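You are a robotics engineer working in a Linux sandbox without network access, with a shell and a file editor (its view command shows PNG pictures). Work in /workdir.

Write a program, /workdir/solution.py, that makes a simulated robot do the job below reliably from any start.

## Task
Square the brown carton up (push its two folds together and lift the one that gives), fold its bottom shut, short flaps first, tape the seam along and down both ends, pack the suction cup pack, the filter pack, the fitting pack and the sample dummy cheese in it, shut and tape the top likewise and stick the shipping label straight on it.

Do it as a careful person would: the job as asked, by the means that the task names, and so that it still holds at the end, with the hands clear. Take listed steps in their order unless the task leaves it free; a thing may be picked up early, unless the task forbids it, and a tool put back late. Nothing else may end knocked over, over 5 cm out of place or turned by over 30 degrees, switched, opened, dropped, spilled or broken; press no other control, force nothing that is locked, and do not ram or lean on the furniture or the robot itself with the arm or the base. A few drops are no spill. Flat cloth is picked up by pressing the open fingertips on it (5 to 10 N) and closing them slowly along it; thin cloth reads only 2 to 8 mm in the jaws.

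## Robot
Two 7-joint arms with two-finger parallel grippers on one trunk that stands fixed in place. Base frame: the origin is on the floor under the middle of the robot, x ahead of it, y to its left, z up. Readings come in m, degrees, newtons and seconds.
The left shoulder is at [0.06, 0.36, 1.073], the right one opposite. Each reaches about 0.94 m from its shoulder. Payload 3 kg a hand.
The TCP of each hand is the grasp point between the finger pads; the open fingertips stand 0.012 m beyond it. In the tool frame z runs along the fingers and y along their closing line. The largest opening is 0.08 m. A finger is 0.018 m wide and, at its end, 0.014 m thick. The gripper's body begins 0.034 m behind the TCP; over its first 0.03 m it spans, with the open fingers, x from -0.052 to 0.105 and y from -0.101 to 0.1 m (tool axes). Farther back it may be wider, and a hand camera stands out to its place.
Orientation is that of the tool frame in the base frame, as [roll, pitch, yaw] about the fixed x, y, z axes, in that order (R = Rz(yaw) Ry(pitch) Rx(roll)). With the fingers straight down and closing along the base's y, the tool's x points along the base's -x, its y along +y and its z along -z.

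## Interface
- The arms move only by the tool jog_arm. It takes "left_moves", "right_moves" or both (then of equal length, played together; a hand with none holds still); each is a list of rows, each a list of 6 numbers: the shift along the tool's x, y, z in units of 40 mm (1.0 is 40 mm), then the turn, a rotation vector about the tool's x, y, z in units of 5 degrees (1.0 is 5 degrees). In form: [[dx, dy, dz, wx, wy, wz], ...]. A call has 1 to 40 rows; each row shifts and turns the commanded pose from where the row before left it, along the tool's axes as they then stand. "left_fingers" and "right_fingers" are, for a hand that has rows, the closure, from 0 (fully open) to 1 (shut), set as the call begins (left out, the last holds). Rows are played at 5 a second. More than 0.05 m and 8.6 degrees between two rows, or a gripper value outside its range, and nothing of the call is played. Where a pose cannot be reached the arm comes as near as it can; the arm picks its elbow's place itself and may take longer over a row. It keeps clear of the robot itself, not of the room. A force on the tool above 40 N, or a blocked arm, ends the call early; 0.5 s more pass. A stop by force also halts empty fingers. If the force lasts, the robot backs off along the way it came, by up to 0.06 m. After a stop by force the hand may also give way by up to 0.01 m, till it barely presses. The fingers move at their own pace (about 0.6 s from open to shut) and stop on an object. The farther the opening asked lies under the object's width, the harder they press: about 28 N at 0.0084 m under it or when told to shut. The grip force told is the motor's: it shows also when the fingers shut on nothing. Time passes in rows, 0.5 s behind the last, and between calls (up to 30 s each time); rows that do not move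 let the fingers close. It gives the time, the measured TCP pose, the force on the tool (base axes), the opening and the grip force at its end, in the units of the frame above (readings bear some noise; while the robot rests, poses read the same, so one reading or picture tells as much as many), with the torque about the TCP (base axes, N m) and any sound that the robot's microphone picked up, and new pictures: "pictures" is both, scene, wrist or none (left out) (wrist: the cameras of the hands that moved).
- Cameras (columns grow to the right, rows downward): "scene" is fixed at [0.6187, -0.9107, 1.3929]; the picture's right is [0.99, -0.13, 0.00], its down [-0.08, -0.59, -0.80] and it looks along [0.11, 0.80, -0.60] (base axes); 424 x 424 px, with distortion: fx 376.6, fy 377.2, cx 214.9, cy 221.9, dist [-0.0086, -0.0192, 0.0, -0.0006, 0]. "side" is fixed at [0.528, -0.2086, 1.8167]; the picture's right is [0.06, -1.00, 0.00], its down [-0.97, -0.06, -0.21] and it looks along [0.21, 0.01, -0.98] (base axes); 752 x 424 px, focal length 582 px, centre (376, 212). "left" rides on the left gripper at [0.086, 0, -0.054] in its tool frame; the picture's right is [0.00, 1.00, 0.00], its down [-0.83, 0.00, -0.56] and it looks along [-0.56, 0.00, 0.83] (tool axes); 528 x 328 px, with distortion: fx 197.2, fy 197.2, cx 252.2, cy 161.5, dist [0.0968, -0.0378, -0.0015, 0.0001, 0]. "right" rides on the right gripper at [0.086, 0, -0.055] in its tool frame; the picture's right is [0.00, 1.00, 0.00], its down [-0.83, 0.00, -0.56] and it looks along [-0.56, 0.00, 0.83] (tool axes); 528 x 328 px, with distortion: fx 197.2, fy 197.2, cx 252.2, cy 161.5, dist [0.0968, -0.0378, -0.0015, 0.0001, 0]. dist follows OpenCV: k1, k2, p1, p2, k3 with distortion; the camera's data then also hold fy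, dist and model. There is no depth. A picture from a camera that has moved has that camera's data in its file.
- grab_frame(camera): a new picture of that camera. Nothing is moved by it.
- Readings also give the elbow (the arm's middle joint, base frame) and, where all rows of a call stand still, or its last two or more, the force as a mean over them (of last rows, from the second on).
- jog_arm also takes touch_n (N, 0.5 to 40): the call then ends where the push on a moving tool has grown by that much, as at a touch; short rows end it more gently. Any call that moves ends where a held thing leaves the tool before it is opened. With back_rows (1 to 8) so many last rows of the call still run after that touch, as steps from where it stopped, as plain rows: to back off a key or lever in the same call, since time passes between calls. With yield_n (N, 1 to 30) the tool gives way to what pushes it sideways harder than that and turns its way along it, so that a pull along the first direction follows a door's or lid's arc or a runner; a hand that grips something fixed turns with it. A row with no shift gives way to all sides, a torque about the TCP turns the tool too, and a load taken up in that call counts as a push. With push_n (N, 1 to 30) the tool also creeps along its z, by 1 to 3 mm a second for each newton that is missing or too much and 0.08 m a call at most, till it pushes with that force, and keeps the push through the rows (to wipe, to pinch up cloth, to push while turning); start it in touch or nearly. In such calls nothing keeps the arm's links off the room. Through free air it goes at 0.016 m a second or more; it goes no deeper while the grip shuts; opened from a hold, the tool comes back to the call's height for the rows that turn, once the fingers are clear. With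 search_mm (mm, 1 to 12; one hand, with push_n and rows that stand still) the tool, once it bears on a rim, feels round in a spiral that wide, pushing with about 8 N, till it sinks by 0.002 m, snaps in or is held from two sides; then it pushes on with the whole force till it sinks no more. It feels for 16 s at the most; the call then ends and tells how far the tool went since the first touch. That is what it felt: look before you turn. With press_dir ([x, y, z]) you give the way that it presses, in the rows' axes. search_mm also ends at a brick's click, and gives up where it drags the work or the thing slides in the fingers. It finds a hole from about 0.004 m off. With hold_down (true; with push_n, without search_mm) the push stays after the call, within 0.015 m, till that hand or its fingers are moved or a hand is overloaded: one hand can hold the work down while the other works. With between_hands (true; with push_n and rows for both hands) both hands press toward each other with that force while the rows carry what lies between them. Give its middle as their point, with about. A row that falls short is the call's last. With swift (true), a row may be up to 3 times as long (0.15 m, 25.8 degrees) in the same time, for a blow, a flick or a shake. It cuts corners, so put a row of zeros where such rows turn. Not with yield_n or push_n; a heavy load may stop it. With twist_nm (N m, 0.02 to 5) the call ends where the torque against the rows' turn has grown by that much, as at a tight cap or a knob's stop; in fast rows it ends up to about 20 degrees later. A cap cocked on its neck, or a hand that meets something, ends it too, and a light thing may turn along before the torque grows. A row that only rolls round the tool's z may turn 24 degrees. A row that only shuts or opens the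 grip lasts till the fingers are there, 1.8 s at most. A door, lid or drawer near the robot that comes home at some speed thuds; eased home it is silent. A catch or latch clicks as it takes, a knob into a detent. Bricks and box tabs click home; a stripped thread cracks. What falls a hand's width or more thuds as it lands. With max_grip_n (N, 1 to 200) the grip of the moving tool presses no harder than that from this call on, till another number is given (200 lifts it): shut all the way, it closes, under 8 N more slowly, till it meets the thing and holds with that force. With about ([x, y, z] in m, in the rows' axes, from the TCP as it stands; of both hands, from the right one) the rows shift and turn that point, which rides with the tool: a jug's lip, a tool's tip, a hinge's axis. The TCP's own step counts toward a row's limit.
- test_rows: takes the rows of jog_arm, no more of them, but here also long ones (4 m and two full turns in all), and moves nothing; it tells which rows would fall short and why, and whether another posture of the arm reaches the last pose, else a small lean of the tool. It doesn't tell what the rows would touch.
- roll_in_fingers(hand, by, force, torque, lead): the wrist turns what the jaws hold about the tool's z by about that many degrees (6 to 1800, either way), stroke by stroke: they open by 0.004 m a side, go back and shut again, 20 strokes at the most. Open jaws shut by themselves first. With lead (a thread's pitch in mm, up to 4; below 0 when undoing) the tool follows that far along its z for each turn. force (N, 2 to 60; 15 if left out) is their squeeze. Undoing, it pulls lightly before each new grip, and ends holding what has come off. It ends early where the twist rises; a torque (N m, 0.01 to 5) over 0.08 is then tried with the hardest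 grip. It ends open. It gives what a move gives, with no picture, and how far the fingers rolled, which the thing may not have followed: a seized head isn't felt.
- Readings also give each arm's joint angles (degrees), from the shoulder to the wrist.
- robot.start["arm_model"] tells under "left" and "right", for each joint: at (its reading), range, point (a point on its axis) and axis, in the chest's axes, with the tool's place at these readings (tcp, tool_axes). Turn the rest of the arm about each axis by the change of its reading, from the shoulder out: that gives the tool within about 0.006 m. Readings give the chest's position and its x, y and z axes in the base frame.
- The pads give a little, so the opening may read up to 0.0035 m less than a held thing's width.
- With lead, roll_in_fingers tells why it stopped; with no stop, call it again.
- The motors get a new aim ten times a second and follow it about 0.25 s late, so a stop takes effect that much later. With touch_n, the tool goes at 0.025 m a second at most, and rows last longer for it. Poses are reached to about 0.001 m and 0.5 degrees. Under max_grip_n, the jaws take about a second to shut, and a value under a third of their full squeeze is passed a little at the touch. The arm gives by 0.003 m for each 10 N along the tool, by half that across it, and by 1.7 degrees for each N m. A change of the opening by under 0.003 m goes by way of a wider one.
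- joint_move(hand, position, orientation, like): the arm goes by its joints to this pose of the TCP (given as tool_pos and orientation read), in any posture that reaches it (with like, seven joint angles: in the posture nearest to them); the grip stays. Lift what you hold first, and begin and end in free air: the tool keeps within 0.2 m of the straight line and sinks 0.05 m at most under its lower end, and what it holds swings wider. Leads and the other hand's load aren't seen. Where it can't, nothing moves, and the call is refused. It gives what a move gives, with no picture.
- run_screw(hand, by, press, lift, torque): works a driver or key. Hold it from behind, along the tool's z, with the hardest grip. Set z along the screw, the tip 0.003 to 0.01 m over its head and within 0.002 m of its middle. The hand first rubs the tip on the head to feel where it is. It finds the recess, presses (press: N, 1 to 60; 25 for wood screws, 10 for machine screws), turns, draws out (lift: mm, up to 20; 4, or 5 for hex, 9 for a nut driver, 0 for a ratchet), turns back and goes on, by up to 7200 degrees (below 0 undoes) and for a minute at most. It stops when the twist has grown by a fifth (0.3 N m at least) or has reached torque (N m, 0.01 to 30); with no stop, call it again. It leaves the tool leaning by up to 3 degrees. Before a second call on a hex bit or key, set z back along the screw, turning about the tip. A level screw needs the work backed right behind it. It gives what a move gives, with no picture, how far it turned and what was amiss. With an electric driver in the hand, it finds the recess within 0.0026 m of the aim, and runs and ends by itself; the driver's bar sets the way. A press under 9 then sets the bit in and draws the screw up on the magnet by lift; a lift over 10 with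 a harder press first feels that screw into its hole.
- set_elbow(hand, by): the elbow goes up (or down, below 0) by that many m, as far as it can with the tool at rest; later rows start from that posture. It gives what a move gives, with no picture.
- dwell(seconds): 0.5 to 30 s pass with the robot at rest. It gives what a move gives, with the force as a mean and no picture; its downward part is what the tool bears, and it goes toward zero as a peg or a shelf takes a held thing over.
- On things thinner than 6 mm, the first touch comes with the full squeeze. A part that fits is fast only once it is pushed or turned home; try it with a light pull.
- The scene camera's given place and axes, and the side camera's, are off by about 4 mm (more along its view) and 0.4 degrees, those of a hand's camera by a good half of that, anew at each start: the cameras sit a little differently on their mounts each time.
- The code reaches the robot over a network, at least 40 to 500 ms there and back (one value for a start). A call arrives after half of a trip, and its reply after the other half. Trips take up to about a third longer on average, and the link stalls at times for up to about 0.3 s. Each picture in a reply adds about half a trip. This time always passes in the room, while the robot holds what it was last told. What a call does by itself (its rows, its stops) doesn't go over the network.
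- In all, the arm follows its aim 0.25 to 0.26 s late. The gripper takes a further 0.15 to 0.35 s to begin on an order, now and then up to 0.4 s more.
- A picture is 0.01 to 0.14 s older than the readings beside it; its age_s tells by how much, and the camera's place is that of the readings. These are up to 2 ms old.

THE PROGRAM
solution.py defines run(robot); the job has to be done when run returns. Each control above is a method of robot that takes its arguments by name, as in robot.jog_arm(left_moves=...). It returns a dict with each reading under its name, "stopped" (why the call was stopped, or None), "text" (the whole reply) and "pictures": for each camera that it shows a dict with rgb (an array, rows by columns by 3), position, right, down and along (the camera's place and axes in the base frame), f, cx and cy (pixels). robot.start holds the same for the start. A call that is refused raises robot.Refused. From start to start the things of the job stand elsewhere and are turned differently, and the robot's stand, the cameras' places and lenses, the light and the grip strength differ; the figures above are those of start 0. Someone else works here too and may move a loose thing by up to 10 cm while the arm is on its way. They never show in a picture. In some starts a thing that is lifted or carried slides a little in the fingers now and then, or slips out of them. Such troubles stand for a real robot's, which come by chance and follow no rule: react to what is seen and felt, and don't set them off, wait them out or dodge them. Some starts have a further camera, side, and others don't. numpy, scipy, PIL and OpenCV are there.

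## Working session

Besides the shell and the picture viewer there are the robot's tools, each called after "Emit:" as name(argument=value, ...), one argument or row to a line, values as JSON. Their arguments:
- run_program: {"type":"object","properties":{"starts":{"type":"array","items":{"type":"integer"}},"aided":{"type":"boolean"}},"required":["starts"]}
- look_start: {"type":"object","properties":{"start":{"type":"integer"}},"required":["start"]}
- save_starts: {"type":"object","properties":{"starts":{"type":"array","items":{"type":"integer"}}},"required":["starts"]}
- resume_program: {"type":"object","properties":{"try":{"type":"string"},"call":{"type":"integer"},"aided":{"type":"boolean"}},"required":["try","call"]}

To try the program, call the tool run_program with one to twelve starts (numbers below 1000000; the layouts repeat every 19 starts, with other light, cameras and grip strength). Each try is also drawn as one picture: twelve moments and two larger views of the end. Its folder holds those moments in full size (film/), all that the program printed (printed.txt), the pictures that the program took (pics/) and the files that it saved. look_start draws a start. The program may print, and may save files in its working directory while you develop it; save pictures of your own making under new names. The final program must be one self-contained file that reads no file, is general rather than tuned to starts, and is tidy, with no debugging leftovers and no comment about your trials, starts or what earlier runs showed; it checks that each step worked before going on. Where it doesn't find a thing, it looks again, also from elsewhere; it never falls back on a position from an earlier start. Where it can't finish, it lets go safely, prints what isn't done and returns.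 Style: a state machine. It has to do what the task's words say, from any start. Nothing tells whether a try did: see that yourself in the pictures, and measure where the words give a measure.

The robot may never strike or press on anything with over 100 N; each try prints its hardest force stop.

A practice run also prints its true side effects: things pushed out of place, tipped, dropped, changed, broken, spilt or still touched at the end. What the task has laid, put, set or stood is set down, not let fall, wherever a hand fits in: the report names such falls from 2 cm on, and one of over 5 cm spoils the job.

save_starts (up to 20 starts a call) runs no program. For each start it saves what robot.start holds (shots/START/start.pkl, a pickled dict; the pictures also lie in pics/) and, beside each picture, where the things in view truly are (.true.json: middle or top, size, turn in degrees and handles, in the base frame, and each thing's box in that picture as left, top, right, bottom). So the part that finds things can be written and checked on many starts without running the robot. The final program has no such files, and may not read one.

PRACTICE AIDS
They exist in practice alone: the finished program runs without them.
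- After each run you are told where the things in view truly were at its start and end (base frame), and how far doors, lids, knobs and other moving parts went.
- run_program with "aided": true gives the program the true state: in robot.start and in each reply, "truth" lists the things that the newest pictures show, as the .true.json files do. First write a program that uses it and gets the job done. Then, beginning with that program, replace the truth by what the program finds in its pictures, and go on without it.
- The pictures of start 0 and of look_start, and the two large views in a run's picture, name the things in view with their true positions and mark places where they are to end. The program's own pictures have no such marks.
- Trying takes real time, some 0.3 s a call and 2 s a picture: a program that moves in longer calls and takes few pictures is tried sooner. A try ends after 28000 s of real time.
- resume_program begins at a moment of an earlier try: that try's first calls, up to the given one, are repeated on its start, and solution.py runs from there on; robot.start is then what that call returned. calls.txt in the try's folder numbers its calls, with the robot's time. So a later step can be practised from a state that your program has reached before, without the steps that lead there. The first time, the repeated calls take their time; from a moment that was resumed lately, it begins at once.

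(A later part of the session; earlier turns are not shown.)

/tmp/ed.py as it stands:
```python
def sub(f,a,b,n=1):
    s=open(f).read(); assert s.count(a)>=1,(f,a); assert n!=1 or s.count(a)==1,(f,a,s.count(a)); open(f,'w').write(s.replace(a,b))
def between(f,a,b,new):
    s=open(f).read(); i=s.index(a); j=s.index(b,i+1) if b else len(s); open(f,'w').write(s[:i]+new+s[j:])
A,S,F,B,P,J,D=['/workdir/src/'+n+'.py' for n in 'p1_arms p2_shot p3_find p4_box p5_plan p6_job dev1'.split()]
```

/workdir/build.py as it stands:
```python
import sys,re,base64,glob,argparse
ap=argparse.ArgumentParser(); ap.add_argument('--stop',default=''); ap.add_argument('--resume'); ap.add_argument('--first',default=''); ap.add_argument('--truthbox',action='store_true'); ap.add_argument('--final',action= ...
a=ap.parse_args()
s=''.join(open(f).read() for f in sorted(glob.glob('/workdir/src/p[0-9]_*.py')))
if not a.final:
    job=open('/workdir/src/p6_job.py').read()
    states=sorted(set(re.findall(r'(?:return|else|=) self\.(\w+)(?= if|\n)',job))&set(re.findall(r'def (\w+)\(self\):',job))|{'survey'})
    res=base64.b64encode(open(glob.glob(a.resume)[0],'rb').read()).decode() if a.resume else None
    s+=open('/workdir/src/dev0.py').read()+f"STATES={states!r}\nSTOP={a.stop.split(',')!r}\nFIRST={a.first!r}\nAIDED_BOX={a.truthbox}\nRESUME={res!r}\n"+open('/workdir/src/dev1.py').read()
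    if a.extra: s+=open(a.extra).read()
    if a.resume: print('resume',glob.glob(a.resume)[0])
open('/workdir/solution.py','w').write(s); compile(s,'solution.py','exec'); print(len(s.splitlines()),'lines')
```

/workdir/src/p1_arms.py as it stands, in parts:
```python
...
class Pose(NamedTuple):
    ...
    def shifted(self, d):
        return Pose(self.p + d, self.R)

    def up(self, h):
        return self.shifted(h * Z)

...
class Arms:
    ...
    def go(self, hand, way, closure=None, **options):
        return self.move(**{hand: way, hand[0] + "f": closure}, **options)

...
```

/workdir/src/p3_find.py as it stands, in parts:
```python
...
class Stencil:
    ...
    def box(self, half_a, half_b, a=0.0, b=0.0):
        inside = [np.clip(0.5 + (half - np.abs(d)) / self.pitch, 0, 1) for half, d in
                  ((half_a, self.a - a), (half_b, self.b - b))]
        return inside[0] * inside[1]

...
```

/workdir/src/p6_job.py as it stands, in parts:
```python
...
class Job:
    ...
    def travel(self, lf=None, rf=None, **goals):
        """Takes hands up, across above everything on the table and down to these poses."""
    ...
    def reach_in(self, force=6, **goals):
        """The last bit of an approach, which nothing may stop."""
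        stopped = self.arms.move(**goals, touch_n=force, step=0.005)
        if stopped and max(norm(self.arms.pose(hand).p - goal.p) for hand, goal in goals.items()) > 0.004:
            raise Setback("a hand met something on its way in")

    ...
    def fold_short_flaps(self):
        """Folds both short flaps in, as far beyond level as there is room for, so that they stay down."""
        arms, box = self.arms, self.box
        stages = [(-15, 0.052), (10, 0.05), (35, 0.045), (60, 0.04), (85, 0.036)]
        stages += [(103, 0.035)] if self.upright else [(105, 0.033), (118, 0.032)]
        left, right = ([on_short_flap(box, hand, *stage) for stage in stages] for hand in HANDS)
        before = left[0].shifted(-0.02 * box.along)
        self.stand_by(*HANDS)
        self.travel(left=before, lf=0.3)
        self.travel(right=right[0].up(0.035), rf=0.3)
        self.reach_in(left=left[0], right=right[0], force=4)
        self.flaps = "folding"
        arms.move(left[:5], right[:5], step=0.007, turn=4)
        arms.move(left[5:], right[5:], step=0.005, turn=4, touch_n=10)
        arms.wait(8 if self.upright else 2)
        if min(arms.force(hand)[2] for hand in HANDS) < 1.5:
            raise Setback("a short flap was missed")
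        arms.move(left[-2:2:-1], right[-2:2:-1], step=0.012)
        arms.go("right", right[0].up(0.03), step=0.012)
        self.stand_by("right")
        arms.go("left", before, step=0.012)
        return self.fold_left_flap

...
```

```bash
cd /workdir; for f in $(grep -l "other arm" runs/05*/log.txt); do echo == $f; grep -E "^# .*other arm" $f | cut -c1-330 | head -3; done
```

```text
== runs/051_start44/log.txt
# 71 travel:1100 t=194 L[0.649 -0.178 1.050] F[0 -0 -1] w0.0358 q[55 40 -14 70 -9 54 49] R[0.737 -0.317 1.051] F[-0 0 0] w0.0365 q[-14 24 21 90 -10 65 -171] >>left hand out of reach, approached as far as the arm can: row 24 (row 24: the arm would meet the other arm; short by 0.004 m and 0.0 degrees)
== runs/052_start61/log.txt
# 71 fold_short_flaps:1475 t=205 L[0.547 -0.209 0.961] F[0 1 -1] w0.0560 q[103 54 -60 99 10 24 58] R[0.821 -0.209 0.997] F[-0 -0 -0] w0.0558 q[7 51 7 53 -6 77 13] >>left hand out of reach, approached as far as the arm can: row 11 (row 11: the arm would meet the other arm; short by 0.009 m and 0.0 degrees)
== runs/052_start74/log.txt
# 37 travel:1111 t=110 L[0.669 -0.140 1.051] F[-0 -0 1] w0.0364 q[38 37 6 74 -24 54 54] R[0.755 -0.278 1.051] F[0 -1 0] w0.0355 q[-10 28 21 84 -11 67 -167] >>left hand out of reach, approached as far as the arm can: row 24 (row 24: the arm would meet the other arm; short by 0.003 m and 0.0 degrees)
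== runs/052_start76/log.txt
# 107 fold_short_flaps:1475 t=300 L[0.549 -0.211 0.960] F[-0 -1 0] w0.0563 q[92 45 -47 98 -17 25 76] R[0.821 -0.211 0.997] F[0 -0 0] w0.0556 q[7 50 8 53 -7 77 14] >>left hand out of reach, approached as far as the arm can: row 11 (row 11: the arm would meet the other arm; short by 0.012 m and 0.0 degrees)
== runs/053_start79/log.txt
# 77 travel:1185 t=188 L[0.669 -0.140 1.049] F[0 0 1] w0.0360 q[44 37 -3 74 -18 53 51] R[0.764 -0.278 1.051] F[-0 0 -0] w0.0365 q[0 29 9 82 -5 68 -171] >>left hand out of reach, approached as far as the arm can: row 24 (row 24: the arm would meet the other arm; short by 0.003 m and 0.0 degrees)
== runs/053_start82/log.txt
# 62 travel:1185 t=156 L[0.658 -0.179 1.050] F[0 -0 0] w0.0362 q[55 42 -15 67 -8 55 49] R[0.748 -0.320 1.047] F[0 0 1] w0.0356 q[-25 30 36 87 -18 67 -166] >>left hand out of reach, approached as far as the arm can: row 24 (row 24: the arm would meet the other arm; short by 0.004 m and 0.0 degrees)
== runs/054_start74/log.txt
# 37 travel:1185 t=109 L[0.670 -0.140 1.053] F[-0.9 0.3 0.4] w0.0364 g0 q[37 37 7 73 -24 55 53] R[0.756 -0.278 1.051] F[-0.7 -0.3 0.4] w0.0356 g0 q[-10 29 21 83 -11 68 -167] >>left hand out of reach, approached as far as the arm can: row 24 (row 24: the arm would meet the other arm; short by 0.005 m and 1.0 degrees)
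== runs/054_start79/log.txt
# 77 travel:1185 t=191 L[0.669 -0.139 1.049] F[1.3 0.0 -0.1] w0.0364 g0 q[45 36 -4 75 -17 52 51] R[0.762 -0.276 1.050] F[0.2 1.1 -0.3] w0.0364 g0 q[2 29 7 82 -3 68 -172] >>left hand out of reach, approached as far as the arm can: row 24 (row 24: the arm would meet the other arm; short by 0.003 m and 0.0 degrees)
== runs/054_start82/log.txt
# 62 travel:1185 t=155 L[0.656 -0.178 1.050] F[0.9 0.9 -0.3] w0.0362 g0 q[55 42 -15 67 -8 56 48] R[0.747 -0.319 1.048] F[0.1 1.0 -0.6] w0.0358 g0 q[-19 27 28 88 -14 66 -169] >>left hand out of reach, approached as far as the arm can: row 24 (row 24: the arm would meet the other arm; short by 0.005 m and 1.0 degrees)
== runs/056_start101/log.txt
# 62 travel:1246 t=156 L[0.653 -0.176 1.040] F[0.1 -0.6 0.8] w0.0361 g0 q[40 40 8 70 -26 56 56] R[0.741 -0.313 1.018] F[0.7 0.0 0.0] w0.0354 g0 q[-25 29 36 92 -19 63 -164] >>left hand out of reach, approached as far as the arm can: row 25 (row 25: the arm would meet the other arm; short by 0.023 m and 0.0 degrees)
== runs/056_start98/log.txt
# 222 travel:1246 t=629 L[0.577 -0.267 1.020] F[0.6 0.1 -0.1] w0.0764 g0 q[67 42 -19 74 -11 44 51] >>left hand out of reach, approached as far as the arm can: row 2 (row 2: the arm would meet the other arm; short by 0.029 m and 0.0 degrees)
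# 223 hold_flaps:1680 t=630 L[0.577 -0.267 1.019] F[-0.2 -0.2 -0.9] w0.0566 g0 q[67 42 -19 74 -11 43 51] >>left hand out of reach, approached as far as the arm can: row 1 (row 1: the arm would meet the other arm; short by 0.015 m and 0.0 degrees)
# 225 open_and_rise:1231 t=634 L[0.577 -0.267 1.019] F[0.0 0.4 0.4] w0.0762 g0 q[67 43 -19 74 -11 44 51] >>left hand out of reach, approached as far as the arm can: row 1 (row 1: the arm would meet the other arm; short by 0.013 m and 0.0 degrees)
== runs/057_start91/log.txt
# 72 travel:1257 t=234 R[0.820 -0.207 1.018] F[-1.1 0.5 -0.7] w0.0557 g0 q[2 52 18 48 -14 82 16] STOP stopped in row 12 (right hand): the arm was blocked (upper arm on the other arm); the commanded pose is now the measured one
```

```bash
cd /workdir; python3 - <<'E'
exec(open('/tmp/ed.py').read())
sub(J,'''        self.travel(right=right[0].up(0.035), rf=0.3)
        self.reach_in(left=left[0], right=right[0], force=4)
''','''        # The right elbow needs time to make way for the left wrist, so the hand comes in slowly from the side.
        self.travel(right=right[0].shifted(0.04 * Z - 0.1 * box.across), rf=0.3)
        arms.go("right", right[0].up(0.035), step=0.01)
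        self.reach_in(left=left[0], right=right[0], force=4)
''')
E
python3 build.py; python3 - < /tmp/lint.py | tail -5
```

```text
2316 lines
noattr Cheese upright
noattr Cheese pattern
noattr Pack upright
noattr Pack upright
never used __getattr__
```

Emit:
run_program(
  starts=[103,104,105,106,107,108,109,110,111,112,113,114],
)

```text
start 103: the program ran to its end; ended at 1144 s after 458 calls; force stops 0; side effects: none; picture: runs/058_start103/film.png
truly, at the start (base frame, m): brown carton middle [0.665, -0.261, 0.742], turned -52.0 degrees; suction cup pack middle [0.64, 0.188, 0.758], turned -123.0 degrees; brown carton inside top [0.631, -0.287, 0.818], turned -52.0 degrees; filter pack middle [0.684, 0.031, 0.76], turned 83.0 degrees; fitting pack middle [0.778, 0.197, 0.754], turned 148.0 degrees; sample dummy cheese middle [0.794, -0.097, 0.758], turned 168.0 degrees; shipping label middle [0.852, 0.049, 0.815], turned -98.0 degrees; brown carton left bottom flap middle [0.581, -0.288, 0.748], turned to 0.0 degrees (shut 90.0, open 0.0); brown carton front bottom flap middle [0.596, -0.314, 0.742], turned to 0.0 degrees (shut 90.0, open 0.0); brown carton left wall middle [0.646, -0.237, 0.748], turned to 2.0 degrees (shut 90.0, open 0.0); brown carton left top flap middle [0.712, -0.187, 0.748], turned to 0.0 degrees (shut 90.0, open 0.0); brown carton back bottom flap middle [0.688, -0.433, 0.751], turned to 0.0 degrees (shut 90.0, open 0.0); brown carton front top flap middle [0.733, -0.209, 0.742], turned to 0.0 degrees (shut 90.0, open 0.0); brown carton back wall middle [0.756, -0.38, 0.751], turned to 178.0 degrees (shut 90.0, open 0.0); brown carton back top flap middle [0.825, -0.327, 0.751], turned to 0.0 degrees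 (shut 90.0, open 0.0)
truly, at the end (base frame, m): brown carton middle [0.697, -0.287, 0.79], turned -180.0 degrees; suction cup pack middle [0.742, -0.207, 0.765], turned -179.0 degrees; brown carton inside top [0.696, -0.21, 0.748], turned -180.0 degrees; filter pack middle [0.655, -0.213, 0.767], turned 0.0 degrees; fitting pack middle [0.652, -0.21, 0.801], turned -179.0 degrees; sample dummy cheese middle [0.732, -0.209, 0.801], turned 103.0 degrees; shipping label middle [0.691, -0.241, 0.841], turned -89.0 degrees; blue tape gun middle [0.766, -0.622, 0.769], turned 12.0 degrees; label feeder middle [0.878, 0.046, 0.777], turned -98.0 degrees; brown carton back top flap middle [0.69, -0.172, 0.838], turned to 90.0 degrees (shut 90.0, open 0.0); brown carton back wall middle [0.69, -0.133, 0.79], turned to 92.3 degrees (shut 90.0, open 0.0); brown carton front top flap middle [0.696, -0.249, 0.838], turned to 90.1 degrees (shut 90.0, open 0.0)
truly, parts that move: brown carton left bottom flap turns from 90 (shut) to 0 (open) degrees: 0 at the start, -5 to 109.3 on the way, 89.7 at the end; brown carton front bottom flap turns from 90 (shut) to 0 (open) degrees: 0 at the start, -108.4 to 90.3 on the way, 90 at the end; brown carton left wall turns from 90 (shut) to 0 (open) degrees: 2 at the start, 2 to 133.7 on the way, 87.7 at the end; brown carton left top flap turns from 90 (shut) to 0 (open) degrees: 0 at the start, 0 to 98.6 on the way, 89.8 at the end; brown carton back bottom flap turns from 90 (shut) to 0 (open) degrees: 0 at the start, -108.2 to 90.3 on the way, 90 at the end; brown carton front top flap turns from 90 (shut) to 0 (open) degrees: 0 at the start, -108.8 to 90.3 on the way, 90.1 at the end; brown carton back wall turns from 90 (shut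) to 0 (open) degrees: 178 at the start, 46.3 to 178 on the way, 92.3 at the end; brown carton back top flap turns from 90 (shut) to 0 (open) degrees: 0 at the start, -107.2 to 90.3 on the way, 90 at the end
aim_gun: stopped in row 18 (right hand): the held thing left the tool; the commanded pose is now the measured one
pack: stopped in row 7 (left hand): the held thing left the tool; the commanded pose is now the measured one
aim_gun: stopped in row 10 (right hand): the held thing left the tool; the commanded pose is now the measured one
The job is done.

start 104: the program ran to its end; ended at 918 s after 359 calls; force stops 0; side effects: none; picture: runs/058_start104/film.png
truly, at the start (base frame, m): brown carton middle [0.695, -0.123, 0.742], turned -72.0 degrees; suction cup pack middle [0.607, 0.221, 0.758], turned -87.0 degrees; brown carton inside top [0.654, -0.136, 0.818], turned -72.0 degrees; filter pack middle [0.799, 0.219, 0.76], turned -42.0 degrees; fitting pack middle [0.731, 0.108, 0.754], turned -4.0 degrees; sample dummy cheese middle [0.602, 0.067, 0.758], turned -93.0 degrees; shipping label middle [0.907, 0.152, 0.815], turned -114.0 degrees; brown carton back bottom flap middle [0.659, -0.292, 0.751], turned to 0.0 degrees (shut 90.0, open 0.0); brown carton back wall middle [0.741, -0.266, 0.751], turned to 178.0 degrees (shut 90.0, open 0.0); brown carton front bottom flap middle [0.612, -0.15, 0.742], turned to 0.0 degrees (shut 90.0, open 0.0); brown carton left bottom flap middle [0.607, -0.12, 0.748], turned to 0.0 degrees (shut 90.0, open 0.0); brown carton left wall middle [0.685, -0.095, 0.748], turned to 2.0 degrees (shut 90.0, open 0.0); brown carton back top flap middle [0.823, -0.239, 0.751], turned to 0.0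 degrees (shut 90.0, open 0.0); brown carton front top flap middle [0.777, -0.096, 0.742], turned to 0.0 degrees (shut 90.0, open 0.0); brown carton left top flap middle [0.764, -0.069, 0.748], turned to 0.0 degrees (shut 90.0, open 0.0); blue tape gun middle [0.756, -0.486, 0.769], turned 17.0 degrees
truly, at the end (base frame, m): brown carton middle [0.697, -0.266, 0.79], turned -179.0 degrees; suction cup pack middle [0.741, -0.188, 0.765], turned -180.0 degrees; brown carton inside top [0.696, -0.19, 0.748], turned -179.0 degrees; filter pack middle [0.65, -0.187, 0.767], turned 1.0 degrees; fitting pack middle [0.651, -0.193, 0.801], turned -179.0 degrees; sample dummy cheese middle [0.734, -0.187, 0.801], turned -152.0 degrees; shipping label middle [0.691, -0.22, 0.84], turned -90.0 degrees; blue tape gun middle [0.757, -0.486, 0.769], turned 17.0 degrees; label feeder middle [0.93, 0.141, 0.777], turned -114.0 degrees; brown carton back top flap middle [0.69, -0.151, 0.838], turned to 90.0 degrees (shut 90.0, open 0.0); brown carton back wall middle [0.69, -0.113, 0.79], turned to 91.9 degrees (shut 90.0, open 0.0); small round dummy cheese middle [0.718, -0.882, 0.771], turned -69.0 degrees; brown carton front top flap middle [0.696, -0.228, 0.838], turned to 90.1 degrees (shut 90.0, open 0.0); small round dummy cheese middle [0.801, -0.882, 0.771], turned 153.0 degrees
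truly, parts that move: brown carton back bottom flap turns from 90 (shut) to 0 (open) degrees: 0 at the start, -108.5 to 90.3 on the way, 90 at the end; brown carton back wall turns from 90 (shut) to 0 (open) degrees: 178 at the start, 46.1 to 178 on the way, 91.9 at the end; brown carton front bottom flap turns from 90 (shut) to 0 (open) degrees: 0 at the start, -109.3 to 90.3 on the way, 90 at the end; brown carton left bottom flap turns from 90 (shut) to 0 (open) degrees: 0 at the start, -5 to 106.1 on the way, 89.7 at the end; brown carton left wall turns from 90 (shut) to 0 (open) degrees: 2 at the start, 2 to 133.9 on the way, 88.1 at the end; brown carton back top flap turns from 90 (shut) to 0 (open) degrees: 0 at the start, -110.6 to 90.3 on the way, 90 at the end; brown carton front top flap turns from 90 (shut) to 0 (open) degrees: 0 at the start, -109.3 to 90.3 on the way, 90.1 at the end; brown carton left top flap turns from 90 (shut) to 0 (open) degrees: 0 at the start, 0 to 98.5 on the way, 89.8 at the end
The job is done.

start 105: the program ran to its end; ended at 1103 s after 408 calls; force stops 0; side effects: none; picture: runs/058_start105/film.png
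truly, at the start (base frame, m): brown carton middle [0.691, -0.274, 0.742], turned -76.0 degrees; suction cup pack middle [0.808, 0.021, 0.758], turned -81.0 degrees; brown carton inside top [0.65, -0.284, 0.818], turned -76.0 degrees; filter pack middle [0.668, -0.082, 0.76], turned 155.0 degrees; fitting pack middle [0.733, 0.198, 0.754], turned -6.0 degrees; sample dummy cheese middle [0.707, -0.002, 0.758], turned 11.0 degrees; shipping label middle [0.92, -0.098, 0.815], turned -50.0 degrees; brown carton back bottom flap middle [0.642, -0.44, 0.751], turned to 0.0 degrees (shut 90.0, open 0.0); brown carton front bottom flap middle [0.607, -0.295, 0.742], turned to 0.0 degrees (shut 90.0, open 0.0); brown carton left bottom flap middle [0.604, -0.264, 0.748], turned to 0.0 degrees (shut 90.0, open 0.0); brown carton back wall middle [0.726, -0.42, 0.751], turned to 178.0 degrees (shut 90.0, open 0.0); brown carton left wall middle [0.684, -0.245, 0.748], turned to 2.0 degrees (shut 90.0, open 0.0); brown carton back top flap middle [0.81, -0.4, 0.751], turned to 0.0 degrees (shut 90.0, open 0.0); brown carton left top flap middle [0.764, -0.226, 0.748], turned to 0.0 degrees (shut 90.0, open 0.0); brown carton front top flap middle [0.775, -0.254, 0.742], turned to 0.0 degrees (shut 90.0, open 0.0)
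truly, at the end (base frame, m): brown carton middle [0.693, -0.05, 0.79], turned -179.0 degrees; suction cup pack middle [0.741, 0.026, 0.765], turned 180.0 degrees; brown carton inside top [0.692, 0.026, 0.748], turned -179.0 degrees; filter pack middle [0.654, 0.026, 0.767], turned 1.0 degrees; fitting pack middle [0.649, 0.026, 0.801], turned -178.0 degrees; sample dummy cheese middle [0.727, 0.027, 0.801], turned 65.0 degrees; shipping label middle [0.689, 0.002, 0.84], turned -89.0 degrees; blue tape gun middle [0.78, -0.704, 0.769], turned 17.0 degrees; brown carton back top flap middle [0.686, 0.065, 0.838], turned to 89.9 degrees (shut 90.0, open 0.0); brown carton back wall middle [0.686, 0.103, 0.79], turned to 92.0 degrees (shut 90.0, open 0.0)
truly, parts that move: brown carton back bottom flap turns from 90 (shut) to 0 (open) degrees: 0 at the start, -107.4 to 90.3 on the way, 90 at the end; brown carton front bottom flap turns from 90 (shut) to 0 (open) degrees: 0 at the start, -108.8 to 90.3 on the way, 90 at the end; brown carton left bottom flap turns from 90 (shut) to 0 (open) degrees: 0 at the start, -5.3 to 107.2 on the way, 89.7 at the end; brown carton back wall turns from 90 (shut) to 0 (open) degrees: 178 at the start, 46.2 to 178 on the way, 92 at the end; brown carton left wall turns from 90 (shut) to 0 (open) degrees: 2 at the start, 2 to 133.8 on the way, 88 at the end; brown carton back top flap turns from 90 (shut) to 0 (open) degrees: 0 at the start, -109.4 to 90.3 on the way, 89.9 at the end; brown carton left top flap turns from 90 (shut) to 0 (open) degrees: 0 at the start, 0 to 96.1 on the way, 89.8 at the end; brown carton front top flap turns from 90 (shut) to 0 (open) degrees: 0 at the start, -108.1 to 90.3 on the way, 90.1 at the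 end
The job is done.

start 106: the program ran to its end; ended at 1094 s after 416 calls; force stops 0; side effects: none; picture: runs/058_start106/film.png
truly, at the start (base frame, m): brown carton middle [0.686, -0.232, 0.742], turned -72.0 degrees; suction cup pack middle [0.781, 0.138, 0.758], turned 78.0 degrees; brown carton inside top [0.646, -0.245, 0.818], turned -72.0 degrees; filter pack middle [0.713, -0.043, 0.76], turned 80.0 degrees; fitting pack middle [0.865, -0.016, 0.754], turned 12.0 degrees; sample dummy cheese middle [0.652, 0.159, 0.758], turned -41.0 degrees; shipping label middle [0.89, 0.094, 0.815], turned -93.0 degrees; brown carton left bottom flap middle [0.599, -0.23, 0.748], turned to 0.0 degrees (shut 90.0, open 0.0); brown carton front bottom flap middle [0.604, -0.26, 0.742], turned to 0.0 degrees (shut 90.0, open 0.0); brown carton back bottom flap middle [0.652, -0.402, 0.751], turned to 0.0 degrees (shut 90.0, open 0.0); brown carton right bottom flap middle [0.665, -0.429, 0.744], turned to -0.0 degrees (shut 90.0, open 0.0); brown carton left wall middle [0.677, -0.204, 0.748], turned to 2.0 degrees (shut 90.0, open 0.0); label feeder middle [0.916, 0.093, 0.777], turned -93.0 degrees; brown carton back wall middle [0.734, -0.374, 0.751], turned to 178.0 degrees (shut 90.0, open 0.0); brown carton right wall middle [0.743, -0.403, 0.744], turned to 2.0 degrees (shut 90.0, open 0.0)
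truly, at the end (base frame, m): brown carton middle [0.701, -0.285, 0.79], turned -179.0 degrees; suction cup pack middle [0.746, -0.207, 0.765], turned 1.0 degrees; brown carton inside top [0.7, -0.208, 0.748], turned -179.0 degrees; filter pack middle [0.659, -0.208, 0.767], turned -179.0 degrees; fitting pack middle [0.657, -0.208, 0.801], turned -180.0 degrees; sample dummy cheese middle [0.735, -0.208, 0.801], turned -70.0 degrees; shipping label middle [0.696, -0.24, 0.84], turned -89.0 degrees; blue tape gun middle [0.777, -0.612, 0.769], turned -11.0 degrees; label feeder middle [0.916, 0.093, 0.777], turned -93.0 degrees; brown carton back top flap middle [0.697, -0.169, 0.838], turned to 90.0 degrees (shut 90.0, open 0.0); brown carton back wall middle [0.696, -0.131, 0.79], turned to 91.1 degrees (shut 90.0, open 0.0); brown carton front top flap middle [0.7, -0.246, 0.838], turned to 90.1 degrees (shut 90.0, open 0.0)
truly, parts that move: brown carton left bottom flap turns from 90 (shut) to 0 (open) degrees: 0 at the start, -5.2 to 108.6 on the way, 89.7 at the end; brown carton front bottom flap turns from 90 (shut) to 0 (open) degrees: 0 at the start, -110.4 to 90.3 on the way, 90 at the end; brown carton back bottom flap turns from 90 (shut) to 0 (open) degrees: 0 at the start, -106.1 to 90.3 on the way, 90 at the end; brown carton right bottom flap turns from 90 (shut) to 0 (open) degrees: -0 at the start, -2.7 to 109.9 on the way, 89.7 at the end; brown carton left wall turns from 90 (shut) to 0 (open) degrees: 2 at the start, 2 to 133.3 on the way, 88.9 at the end; brown carton back wall turns from 90 (shut) to 0 (open) degrees: 178 at the start, 46.7 to 178 on the way, 91.1 at the end; brown carton right wall turns from 90 (shut) to 0 (open) degrees: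 2 at the start, 2 to 133.3 on the way, 88.9 at the end; brown carton back top flap turns from 90 (shut) to 0 (open) degrees: 0 at the start, -108.3 to 90.3 on the way, 90 at the end
pack: the right hand's jaws read 0.000 m instead of 0.042 m
The job is done.

start 107: the program ran to its end; ended at 1023 s after 374 calls; force stops 0; side effects: none; picture: runs/058_start107/film.png
truly, at the start (base frame, m): brown carton middle [0.642, -0.248, 0.742], turned -76.0 degrees; suction cup pack middle [0.665, 0.19, 0.758], turned 158.0 degrees; brown carton inside top [0.601, -0.258, 0.818], turned -76.0 degrees; filter pack middle [0.655, -0.024, 0.76], turned -115.0 degrees; fitting pack middle [0.665, 0.096, 0.754], turned -35.0 degrees; sample dummy cheese middle [0.743, -0.059, 0.758], turned 159.0 degrees; shipping label middle [0.868, -0.026, 0.815], turned -95.0 degrees; brown carton left bottom flap middle [0.554, -0.238, 0.748], turned to 0.0 degrees (shut 90.0, open 0.0); brown carton front bottom flap middle [0.558, -0.268, 0.742], turned to 0.0 degrees (shut 90.0, open 0.0); brown carton back bottom flap middle [0.594, -0.414, 0.751], turned to 0.0 degrees (shut 90.0, open 0.0); brown carton left wall middle [0.634, -0.218, 0.748], turned to 2.0 degrees (shut 90.0, open 0.0); brown carton back wall middle [0.677, -0.393, 0.751], turned to 178.0 degrees (shut 90.0, open 0.0); brown carton left top flap middle [0.714, -0.199, 0.748], turned to 0.0 degrees (shut 90.0, open 0.0); brown carton front top flap middle [0.725, -0.227, 0.742], turned to 0.0 degrees (shut 90.0, open 0.0); brown carton back top flap middle [0.761, -0.373, 0.751], turned to 0.0 degrees (shut 90.0, open 0.0); label feeder middle [0.894, -0.029, 0.777], turned -95.0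 degrees
truly, at the end (base frame, m): brown carton middle [0.696, -0.3, 0.79], turned 180.0 degrees; suction cup pack middle [0.744, -0.225, 0.765], turned 180.0 degrees; brown carton inside top [0.696, -0.224, 0.748], turned 180.0 degrees; filter pack middle [0.657, -0.221, 0.767], turned -179.0 degrees; fitting pack middle [0.651, -0.226, 0.801], turned 1.0 degrees; sample dummy cheese middle [0.731, -0.223, 0.801], turned 168.0 degrees; shipping label middle [0.688, -0.254, 0.84], turned -90.0 degrees; blue tape gun middle [0.75, -0.625, 0.769], turned -15.0 degrees; brown carton front top flap middle [0.696, -0.262, 0.838], turned to 90.1 degrees (shut 90.0, open 0.0); label feeder middle [0.895, -0.029, 0.777], turned -95.0 degrees; brown carton back wall middle [0.692, -0.147, 0.79], turned to 91.7 degrees (shut 90.0, open 0.0); brown carton back top flap middle [0.692, -0.185, 0.838], turned to 90.0 degrees (shut 90.0, open 0.0)
truly, parts that move: brown carton left bottom flap turns from 90 (shut) to 0 (open) degrees: 0 at the start, -4.5 to 107.5 on the way, 89.7 at the end; brown carton front bottom flap turns from 90 (shut) to 0 (open) degrees: 0 at the start, -108 to 90.3 on the way, 90 at the end; brown carton back bottom flap turns from 90 (shut) to 0 (open) degrees: 0 at the start, -108 to 90.3 on the way, 90 at the end; brown carton left wall turns from 90 (shut) to 0 (open) degrees: 2 at the start, 2 to 135 on the way, 88.3 at the end; brown carton back wall turns from 90 (shut) to 0 (open) degrees: 178 at the start, 45 to 178 on the way, 91.7 at the end; brown carton left top flap turns from 90 (shut) to 0 (open) degrees: 0 at the start, 0 to 96.8 on the way, 89.7 at the end; brown carton front top flap turns from 90 (shut) to 0 (open) degrees: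 0 at the start, -108.1 to 90.3 on the way, 90.1 at the end; brown carton back top flap turns from 90 (shut) to 0 (open) degrees: 0 at the start, -107.2 to 90.3 on the way, 90 at the end
return_gun: stopped in row 1 (right hand): the held thing left the tool; the commanded pose is now the measured one
The job is done.

start 108: the program ran to its end; ended at 902 s after 374 calls; force stops 0; side effects: none; picture: runs/058_start108/film.png
truly, at the start (base frame, m): brown carton middle [0.671, -0.153, 0.742], turned -91.0 degrees; suction cup pack middle [0.651, 0.006, 0.758], turned 170.0 degrees; brown carton inside top [0.629, -0.152, 0.818], turned -91.0 degrees; filter pack middle [0.663, 0.101, 0.76], turned 3.0 degrees; fitting pack middle [0.707, 0.178, 0.754], turned -33.0 degrees; sample dummy cheese middle [0.82, 0.076, 0.758], turned 52.0 degrees; shipping label middle [0.898, 0.204, 0.815], turned -73.0 degrees; brown carton back bottom flap middle [0.581, -0.301, 0.751], turned to 0.0 degrees (shut 90.0, open 0.0); brown carton back wall middle [0.667, -0.303, 0.751], turned to 178.0 degrees (shut 90.0, open 0.0); brown carton right bottom flap middle [0.584, -0.331, 0.744], turned to -0.0 degrees (shut 90.0, open 0.0); brown carton front bottom flap middle [0.585, -0.151, 0.742], turned to 0.0 degrees (shut 90.0, open 0.0); brown carton right wall middle [0.667, -0.333, 0.744], turned to 2.0 degrees (shut 90.0, open 0.0); brown carton left bottom flap middle [0.589, -0.121, 0.748], turned to 0.0 degrees (shut 90.0, open 0.0); brown carton left wall middle [0.672, -0.123, 0.748], turned to 2.0 degrees (shut 90.0, open 0.0); brown carton back top flap middle [0.754, -0.305, 0.751], turned to 0.0 degrees (shut 90.0, open 0.0); brown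 carton right top flap middle [0.749, -0.335, 0.744], turned to -0.0 degrees (shut 90.0, open 0.0)
truly, at the end (base frame, m): brown carton middle [0.699, -0.291, 0.79], turned 179.0 degrees; suction cup pack middle [0.746, -0.212, 0.765], turned 179.0 degrees; brown carton inside top [0.7, -0.214, 0.748], turned 179.0 degrees; filter pack middle [0.664, -0.214, 0.767], turned 179.0 degrees; sample dummy cheese middle [0.735, -0.214, 0.801], turned 44.0 degrees; shipping label middle [0.691, -0.243, 0.84], turned -90.0 degrees; blue tape gun middle [0.833, -0.549, 0.769], turned -4.0 degrees; label feeder middle [0.923, 0.211, 0.777], turned -73.0 degrees; small round dummy cheese middle [0.718, -0.882, 0.771], turned -69.0 degrees; brown carton front top flap middle [0.7, -0.253, 0.838], turned to 90.1 degrees (shut 90.0, open 0.0); brown carton back wall middle [0.695, -0.137, 0.79], turned to 92.5 degrees (shut 90.0, open 0.0); brown carton back top flap middle [0.694, -0.175, 0.838], turned to 90.0 degrees (shut 90.0, open 0.0); small round dummy cheese middle [0.801, -0.882, 0.771], turned 153.0 degrees
truly, parts that move: brown carton back bottom flap turns from 90 (shut) to 0 (open) degrees: 0 at the start, -109 to 90.3 on the way, 90 at the end; brown carton back wall turns from 90 (shut) to 0 (open) degrees: 178 at the start, 45 to 178 on the way, 92.5 at the end; brown carton right bottom flap turns from 90 (shut) to 0 (open) degrees: -0 at the start, -1.9 to 108.5 on the way, 89.7 at the end; brown carton front bottom flap turns from 90 (shut) to 0 (open) degrees: 0 at the start, -108.8 to 90.3 on the way, 90 at the end; brown carton right wall turns from 90 (shut) to 0 (open) degrees: 2 at the start, 2 to 135 on the way, 87.5 at the end; brown carton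 left bottom flap turns from 90 (shut) to 0 (open) degrees: 0 at the start, -5.3 to 106.9 on the way, 89.7 at the end; brown carton left wall turns from 90 (shut) to 0 (open) degrees: 2 at the start, 2 to 135 on the way, 87.5 at the end; brown carton back top flap turns from 90 (shut) to 0 (open) degrees: 0 at the start, -108.6 to 90.3 on the way, 90 at the end
The job is done.

start 109: the program ran to its end; ended at 873 s after 353 calls; force stops 0; side effects: none; picture: runs/058_start109/film.png
truly, at the start (base frame, m): brown carton middle [0.771, -0.292, 0.742], turned -80.0 degrees; suction cup pack middle [0.606, 0.098, 0.758], turned 118.0 degrees; brown carton inside top [0.73, -0.299, 0.818], turned -80.0 degrees; filter pack middle [0.666, -0.034, 0.76], turned 58.0 degrees; fitting pack middle [0.809, -0.08, 0.754], turned -12.0 degrees; sample dummy cheese middle [0.725, 0.052, 0.758], turned 159.0 degrees; shipping label middle [0.916, 0.072, 0.815], turned -99.0 degrees; brown carton left bottom flap middle [0.685, -0.277, 0.748], turned to 0.0 degrees (shut 90.0, open 0.0); brown carton front bottom flap middle [0.686, -0.307, 0.742], turned to 0.0 degrees (shut 90.0, open 0.0); brown carton back bottom flap middle [0.713, -0.454, 0.751], turned to 0.0 degrees (shut 90.0, open 0.0); brown carton right bottom flap middle [0.722, -0.483, 0.744], turned to -0.0 degrees (shut 90.0, open 0.0); brown carton left wall middle [0.766, -0.262, 0.748], turned to 2.0 degrees (shut 90.0, open 0.0); brown carton back wall middle [0.798, -0.439, 0.751], turned to 178.0 degrees (shut 90.0, open 0.0); brown carton left top flap middle [0.847, -0.247, 0.748], turned to 0.0 degrees (shut 90.0, open 0.0)
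truly, at the end (base frame, m): brown carton middle [0.695, -0.288, 0.79], turned 179.0 degrees; suction cup pack middle [0.745, -0.209, 0.765], turned -1.0 degrees; brown carton inside top [0.697, -0.211, 0.748], turned 179.0 degrees; filter pack middle [0.653, -0.207, 0.767], turned 0.0 degrees; fitting pack middle [0.651, -0.21, 0.801], turned 0.0 degrees; sample dummy cheese middle [0.732, -0.21, 0.801], turned 159.0 degrees; shipping label middle [0.689, -0.241, 0.84], turned -90.0 degrees; blue tape gun middle [0.861, -0.646, 0.769], turned -9.0 degrees; brown carton front top flap middle [0.696, -0.25, 0.838], turned to 90.1 degrees (shut 90.0, open 0.0); brown carton back top flap middle [0.692, -0.172, 0.838], turned to 90.1 degrees (shut 90.0, open 0.0); brown carton back wall middle [0.692, -0.134, 0.79], turned to 92.3 degrees (shut 90.0, open 0.0); label feeder middle [0.942, 0.068, 0.777], turned -99.0 degrees
truly, parts that move: brown carton left bottom flap turns from 90 (shut) to 0 (open) degrees: 0 at the start, -4.9 to 108.3 on the way, 89.7 at the end; brown carton front bottom flap turns from 90 (shut) to 0 (open) degrees: 0 at the start, -110.7 to 90.3 on the way, 90 at the end; brown carton back bottom flap turns from 90 (shut) to 0 (open) degrees: 0 at the start, -107.4 to 90.3 on the way, 90 at the end; brown carton right bottom flap turns from 90 (shut) to 0 (open) degrees: -0 at the start, -0.8 to 111.5 on the way, 89.7 at the end; brown carton left wall turns from 90 (shut) to 0 (open) degrees: 2 at the start, 2 to 135 on the way, 87.7 at the end; brown carton back wall turns from 90 (shut) to 0 (open) degrees: 178 at the start, 45 to 178 on the way, 92.3 at the end; brown carton left top flap turns from 90 (shut) to 0 (open) degrees: 0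 at the start, 0 to 97.5 on the way, 89.8 at the end; brown carton back top flap turns from 90 (shut) to 0 (open) degrees: 0 at the start, -108.9 to 90.3 on the way, 90.1 at the end
The job is done.

start 110: the program ran to its end; ended at 1054 s after 391 calls; force stops 1, the hardest at 40 N; side effects: sp label is still touched; picture: runs/058_start110/film.png
truly, at the start (base frame, m): brown carton middle [0.764, -0.225, 0.742], turned -88.0 degrees; suction cup pack middle [0.646, -0.059, 0.758], turned 93.0 degrees; brown carton inside top [0.721, -0.226, 0.818], turned -88.0 degrees; filter pack middle [0.608, 0.171, 0.76], turned -109.0 degrees; fitting pack middle [0.691, 0.106, 0.754], turned -179.0 degrees; sample dummy cheese middle [0.827, 0.176, 0.758], turned -112.0 degrees; shipping label middle [0.902, 0.055, 0.815], turned -105.0 degrees; brown carton front bottom flap middle [0.677, -0.228, 0.742], turned to 0.0 degrees (shut 90.0, open 0.0); brown carton left bottom flap middle [0.68, -0.198, 0.748], turned to 0.0 degrees (shut 90.0, open 0.0); brown carton back bottom flap middle [0.683, -0.378, 0.751], turned to 0.0 degrees (shut 90.0, open 0.0); brown carton right bottom flap middle [0.688, -0.408, 0.744], turned to -0.0 degrees (shut 90.0, open 0.0); brown carton left wall middle [0.762, -0.195, 0.748], turned to 2.0 degrees (shut 90.0, open 0.0); brown carton back wall middle [0.77, -0.375, 0.751], turned to 178.0 degrees (shut 90.0, open 0.0); brown carton right wall middle [0.771, -0.405, 0.744], turned to 2.0 degrees (shut 90.0, open 0.0)
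truly, at the end (base frame, m): brown carton middle [0.692, -0.282, 0.79], turned -180.0 degrees; suction cup pack middle [0.74, -0.206, 0.765], turned -180.0 degrees; brown carton inside top [0.691, -0.206, 0.748], turned -180.0 degrees; filter pack middle [0.652, -0.204, 0.767], turned 1.0 degrees; fitting pack middle [0.646, -0.207, 0.801], turned 0.0 degrees; sample dummy cheese middle [0.728, -0.204, 0.801], turned -150.0 degrees; shipping label middle [0.748, 0.179, 1.02], turned -17.0 degrees; blue tape gun middle [0.787, -0.563, 0.769], turned -1.0 degrees; label feeder middle [0.928, 0.048, 0.777], turned -105.0 degrees; brown carton front top flap middle [0.691, -0.244, 0.838], turned to 90.2 degrees (shut 90.0, open 0.0)
truly, parts that move: brown carton front bottom flap turns from 90 (shut) to 0 (open) degrees: 0 at the start, -107.2 to 90.3 on the way, 90 at the end; brown carton left bottom flap turns from 90 (shut) to 0 (open) degrees: 0 at the start, -5.8 to 107.1 on the way, 89.7 at the end; brown carton back bottom flap turns from 90 (shut) to 0 (open) degrees: 0 at the start, -108.7 to 90.3 on the way, 90 at the end; brown carton right bottom flap turns from 90 (shut) to 0 (open) degrees: -0 at the start, -0.6 to 111.8 on the way, 89.7 at the end; brown carton left wall turns from 90 (shut) to 0 (open) degrees: 2 at the start, 2 to 135 on the way, 87.5 at the end; brown carton back wall turns from 90 (shut) to 0 (open) degrees: 178 at the start, 45 to 178 on the way, 92.5 at the end; brown carton right wall turns from 90 (shut) to 0 (open) degrees: 2 at the start, 2 to 135 on the way, 87.5 at the end; brown carton right top flap turns from 90 (shut) to 0 (open) degrees: -0 at the start, -0 to 95.4 on the way, 89.9 at the end
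pack: stopped in row 8 (right hand): the held thing left the tool; the commanded pose is now the measured one
take_label: stopped in row 3 (left hand): the force on the tool passed its limit at 40 N (the readings are from after the stop); the commanded pose is now the measured one
take_label: the label is not to be seen
take_label: the label is not to be seen
take_label: the label is not to be seen
Not done: stick the label on

start 111: the program ran to its end; ended at 1166 s after 405 calls; force stops 0; side effects: none; picture: runs/058_start111/film.png
truly, at the start (base frame, m): brown carton middle [0.738, -0.223, 0.742], turned -118.0 degrees; suction cup pack middle [0.696, 0.247, 0.758], turned -66.0 degrees; brown carton inside top [0.7, -0.203, 0.818], turned -118.0 degrees; filter pack middle [0.811, -0.056, 0.76], turned -48.0 degrees; fitting pack middle [0.693, -0.03, 0.754], turned 65.0 degrees; sample dummy cheese middle [0.776, 0.063, 0.758], turned -62.0 degrees; shipping label middle [0.869, 0.128, 0.815], turned -101.0 degrees; brown carton back bottom flap middle [0.592, -0.315, 0.751], turned to 0.0 degrees (shut 90.0, open 0.0); brown carton back wall middle [0.668, -0.355, 0.751], turned to 178.0 degrees (shut 90.0, open 0.0); brown carton right bottom flap middle [0.581, -0.344, 0.744], turned to -0.0 degrees (shut 90.0, open 0.0); brown carton right wall middle [0.654, -0.382, 0.744], turned to 2.0 degrees (shut 90.0, open 0.0); brown carton front bottom flap middle [0.661, -0.182, 0.742], turned to 0.0 degrees (shut 90.0, open 0.0); brown carton back top flap middle [0.745, -0.395, 0.751], turned to 0.0 degrees (shut 90.0, open 0.0); brown carton left bottom flap middle [0.679, -0.158, 0.748], turned to 0.0 degrees (shut 90.0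, open 0.0); brown carton right top flap middle [0.727, -0.42, 0.744], turned to -0.0 degrees (shut 90.0, open 0.0); brown carton left wall middle [0.752, -0.196, 0.748], turned to 2.0 degrees (shut 90.0, open 0.0)
truly, at the end (base frame, m): brown carton middle [0.701, -0.283, 0.79], turned -180.0 degrees; suction cup pack middle [0.746, -0.204, 0.765], turned 180.0 degrees; brown carton inside top [0.7, -0.206, 0.748], turned -180.0 degrees; filter pack middle [0.659, -0.204, 0.767], turned 0.0 degrees; fitting pack middle [0.655, -0.207, 0.801], turned 0.0 degrees; sample dummy cheese middle [0.732, -0.206, 0.801], turned -99.0 degrees; shipping label middle [0.692, -0.238, 0.84], turned -90.0 degrees; blue tape gun middle [0.74, -0.681, 0.769], turned 23.0 degrees; label feeder middle [0.895, 0.123, 0.777], turned -101.0 degrees; brown carton back top flap middle [0.694, -0.168, 0.838], turned to 90.0 degrees (shut 90.0, open 0.0); brown carton back wall middle [0.694, -0.129, 0.79], turned to 92.3 degrees (shut 90.0, open 0.0); brown carton front top flap middle [0.7, -0.245, 0.838], turned to 90.0 degrees (shut 90.0, open 0.0)
truly, parts that move: brown carton back bottom flap turns from 90 (shut) to 0 (open) degrees: 0 at the start, -108.8 to 90.3 on the way, 90 at the end; brown carton back wall turns from 90 (shut) to 0 (open) degrees: 178 at the start, 45 to 178 on the way, 92.3 at the end; brown carton right bottom flap turns from 90 (shut) to 0 (open) degrees: -0 at the start, -2.2 to 111.3 on the way, 89.7 at the end; brown carton right wall turns from 90 (shut) to 0 (open) degrees: 2 at the start, 2 to 135 on the way, 87.7 at the end; brown carton front bottom flap turns from 90 (shut) to 0 (open) degrees: 0 at the start, -109.6 to 90.3 on the way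, 90 at the end; brown carton back top flap turns from 90 (shut) to 0 (open) degrees: 0 at the start, -109.2 to 90.3 on the way, 90 at the end; brown carton left bottom flap turns from 90 (shut) to 0 (open) degrees: 0 at the start, -4.7 to 108.5 on the way, 89.7 at the end; brown carton right top flap turns from 90 (shut) to 0 (open) degrees: -0 at the start, -0 to 96.5 on the way, 89.7 at the end
The job is done.

start 112: the program ran to its end; ended at 371 s after 133 calls; force stops 4, the hardest at 44 N; side effects: none; picture: runs/058_start112/film.png
truly, at the start (base frame, m): brown carton middle [0.681, -0.142, 0.742], turned -52.0 degrees; suction cup pack middle [0.679, 0.108, 0.758], turned -149.0 degrees; brown carton inside top [0.648, -0.168, 0.818], turned -52.0 degrees; filter pack middle [0.581, 0.072, 0.76], turned -57.0 degrees; fitting pack middle [0.727, 0.279, 0.754], turned 126.0 degrees; sample dummy cheese middle [0.794, 0.072, 0.758], turned -120.0 degrees; shipping label middle [0.921, 0.101, 0.815], turned -82.0 degrees; brown carton left bottom flap middle [0.598, -0.169, 0.748], turned to 0.0 degrees (shut 90.0, open 0.0); brown carton front bottom flap middle [0.613, -0.195, 0.742], turned to 0.0 degrees (shut 90.0, open 0.0); brown carton left wall middle [0.663, -0.118, 0.748], turned to 2.0 degrees (shut 90.0, open 0.0); brown carton back bottom flap middle [0.705, -0.313, 0.751], turned to 0.0 degrees (shut 90.0, open 0.0); brown carton left top flap middle [0.728, -0.068, 0.748], turned to 0.0 degrees (shut 90.0, open 0.0); brown carton back wall middle [0.773, -0.261, 0.751], turned to 178.0 degrees (shut 90.0, open 0.0); brown carton front top flap middle [0.75, -0.089, 0.742], turned to 0.0 degrees (shut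 90.0, open 0.0)
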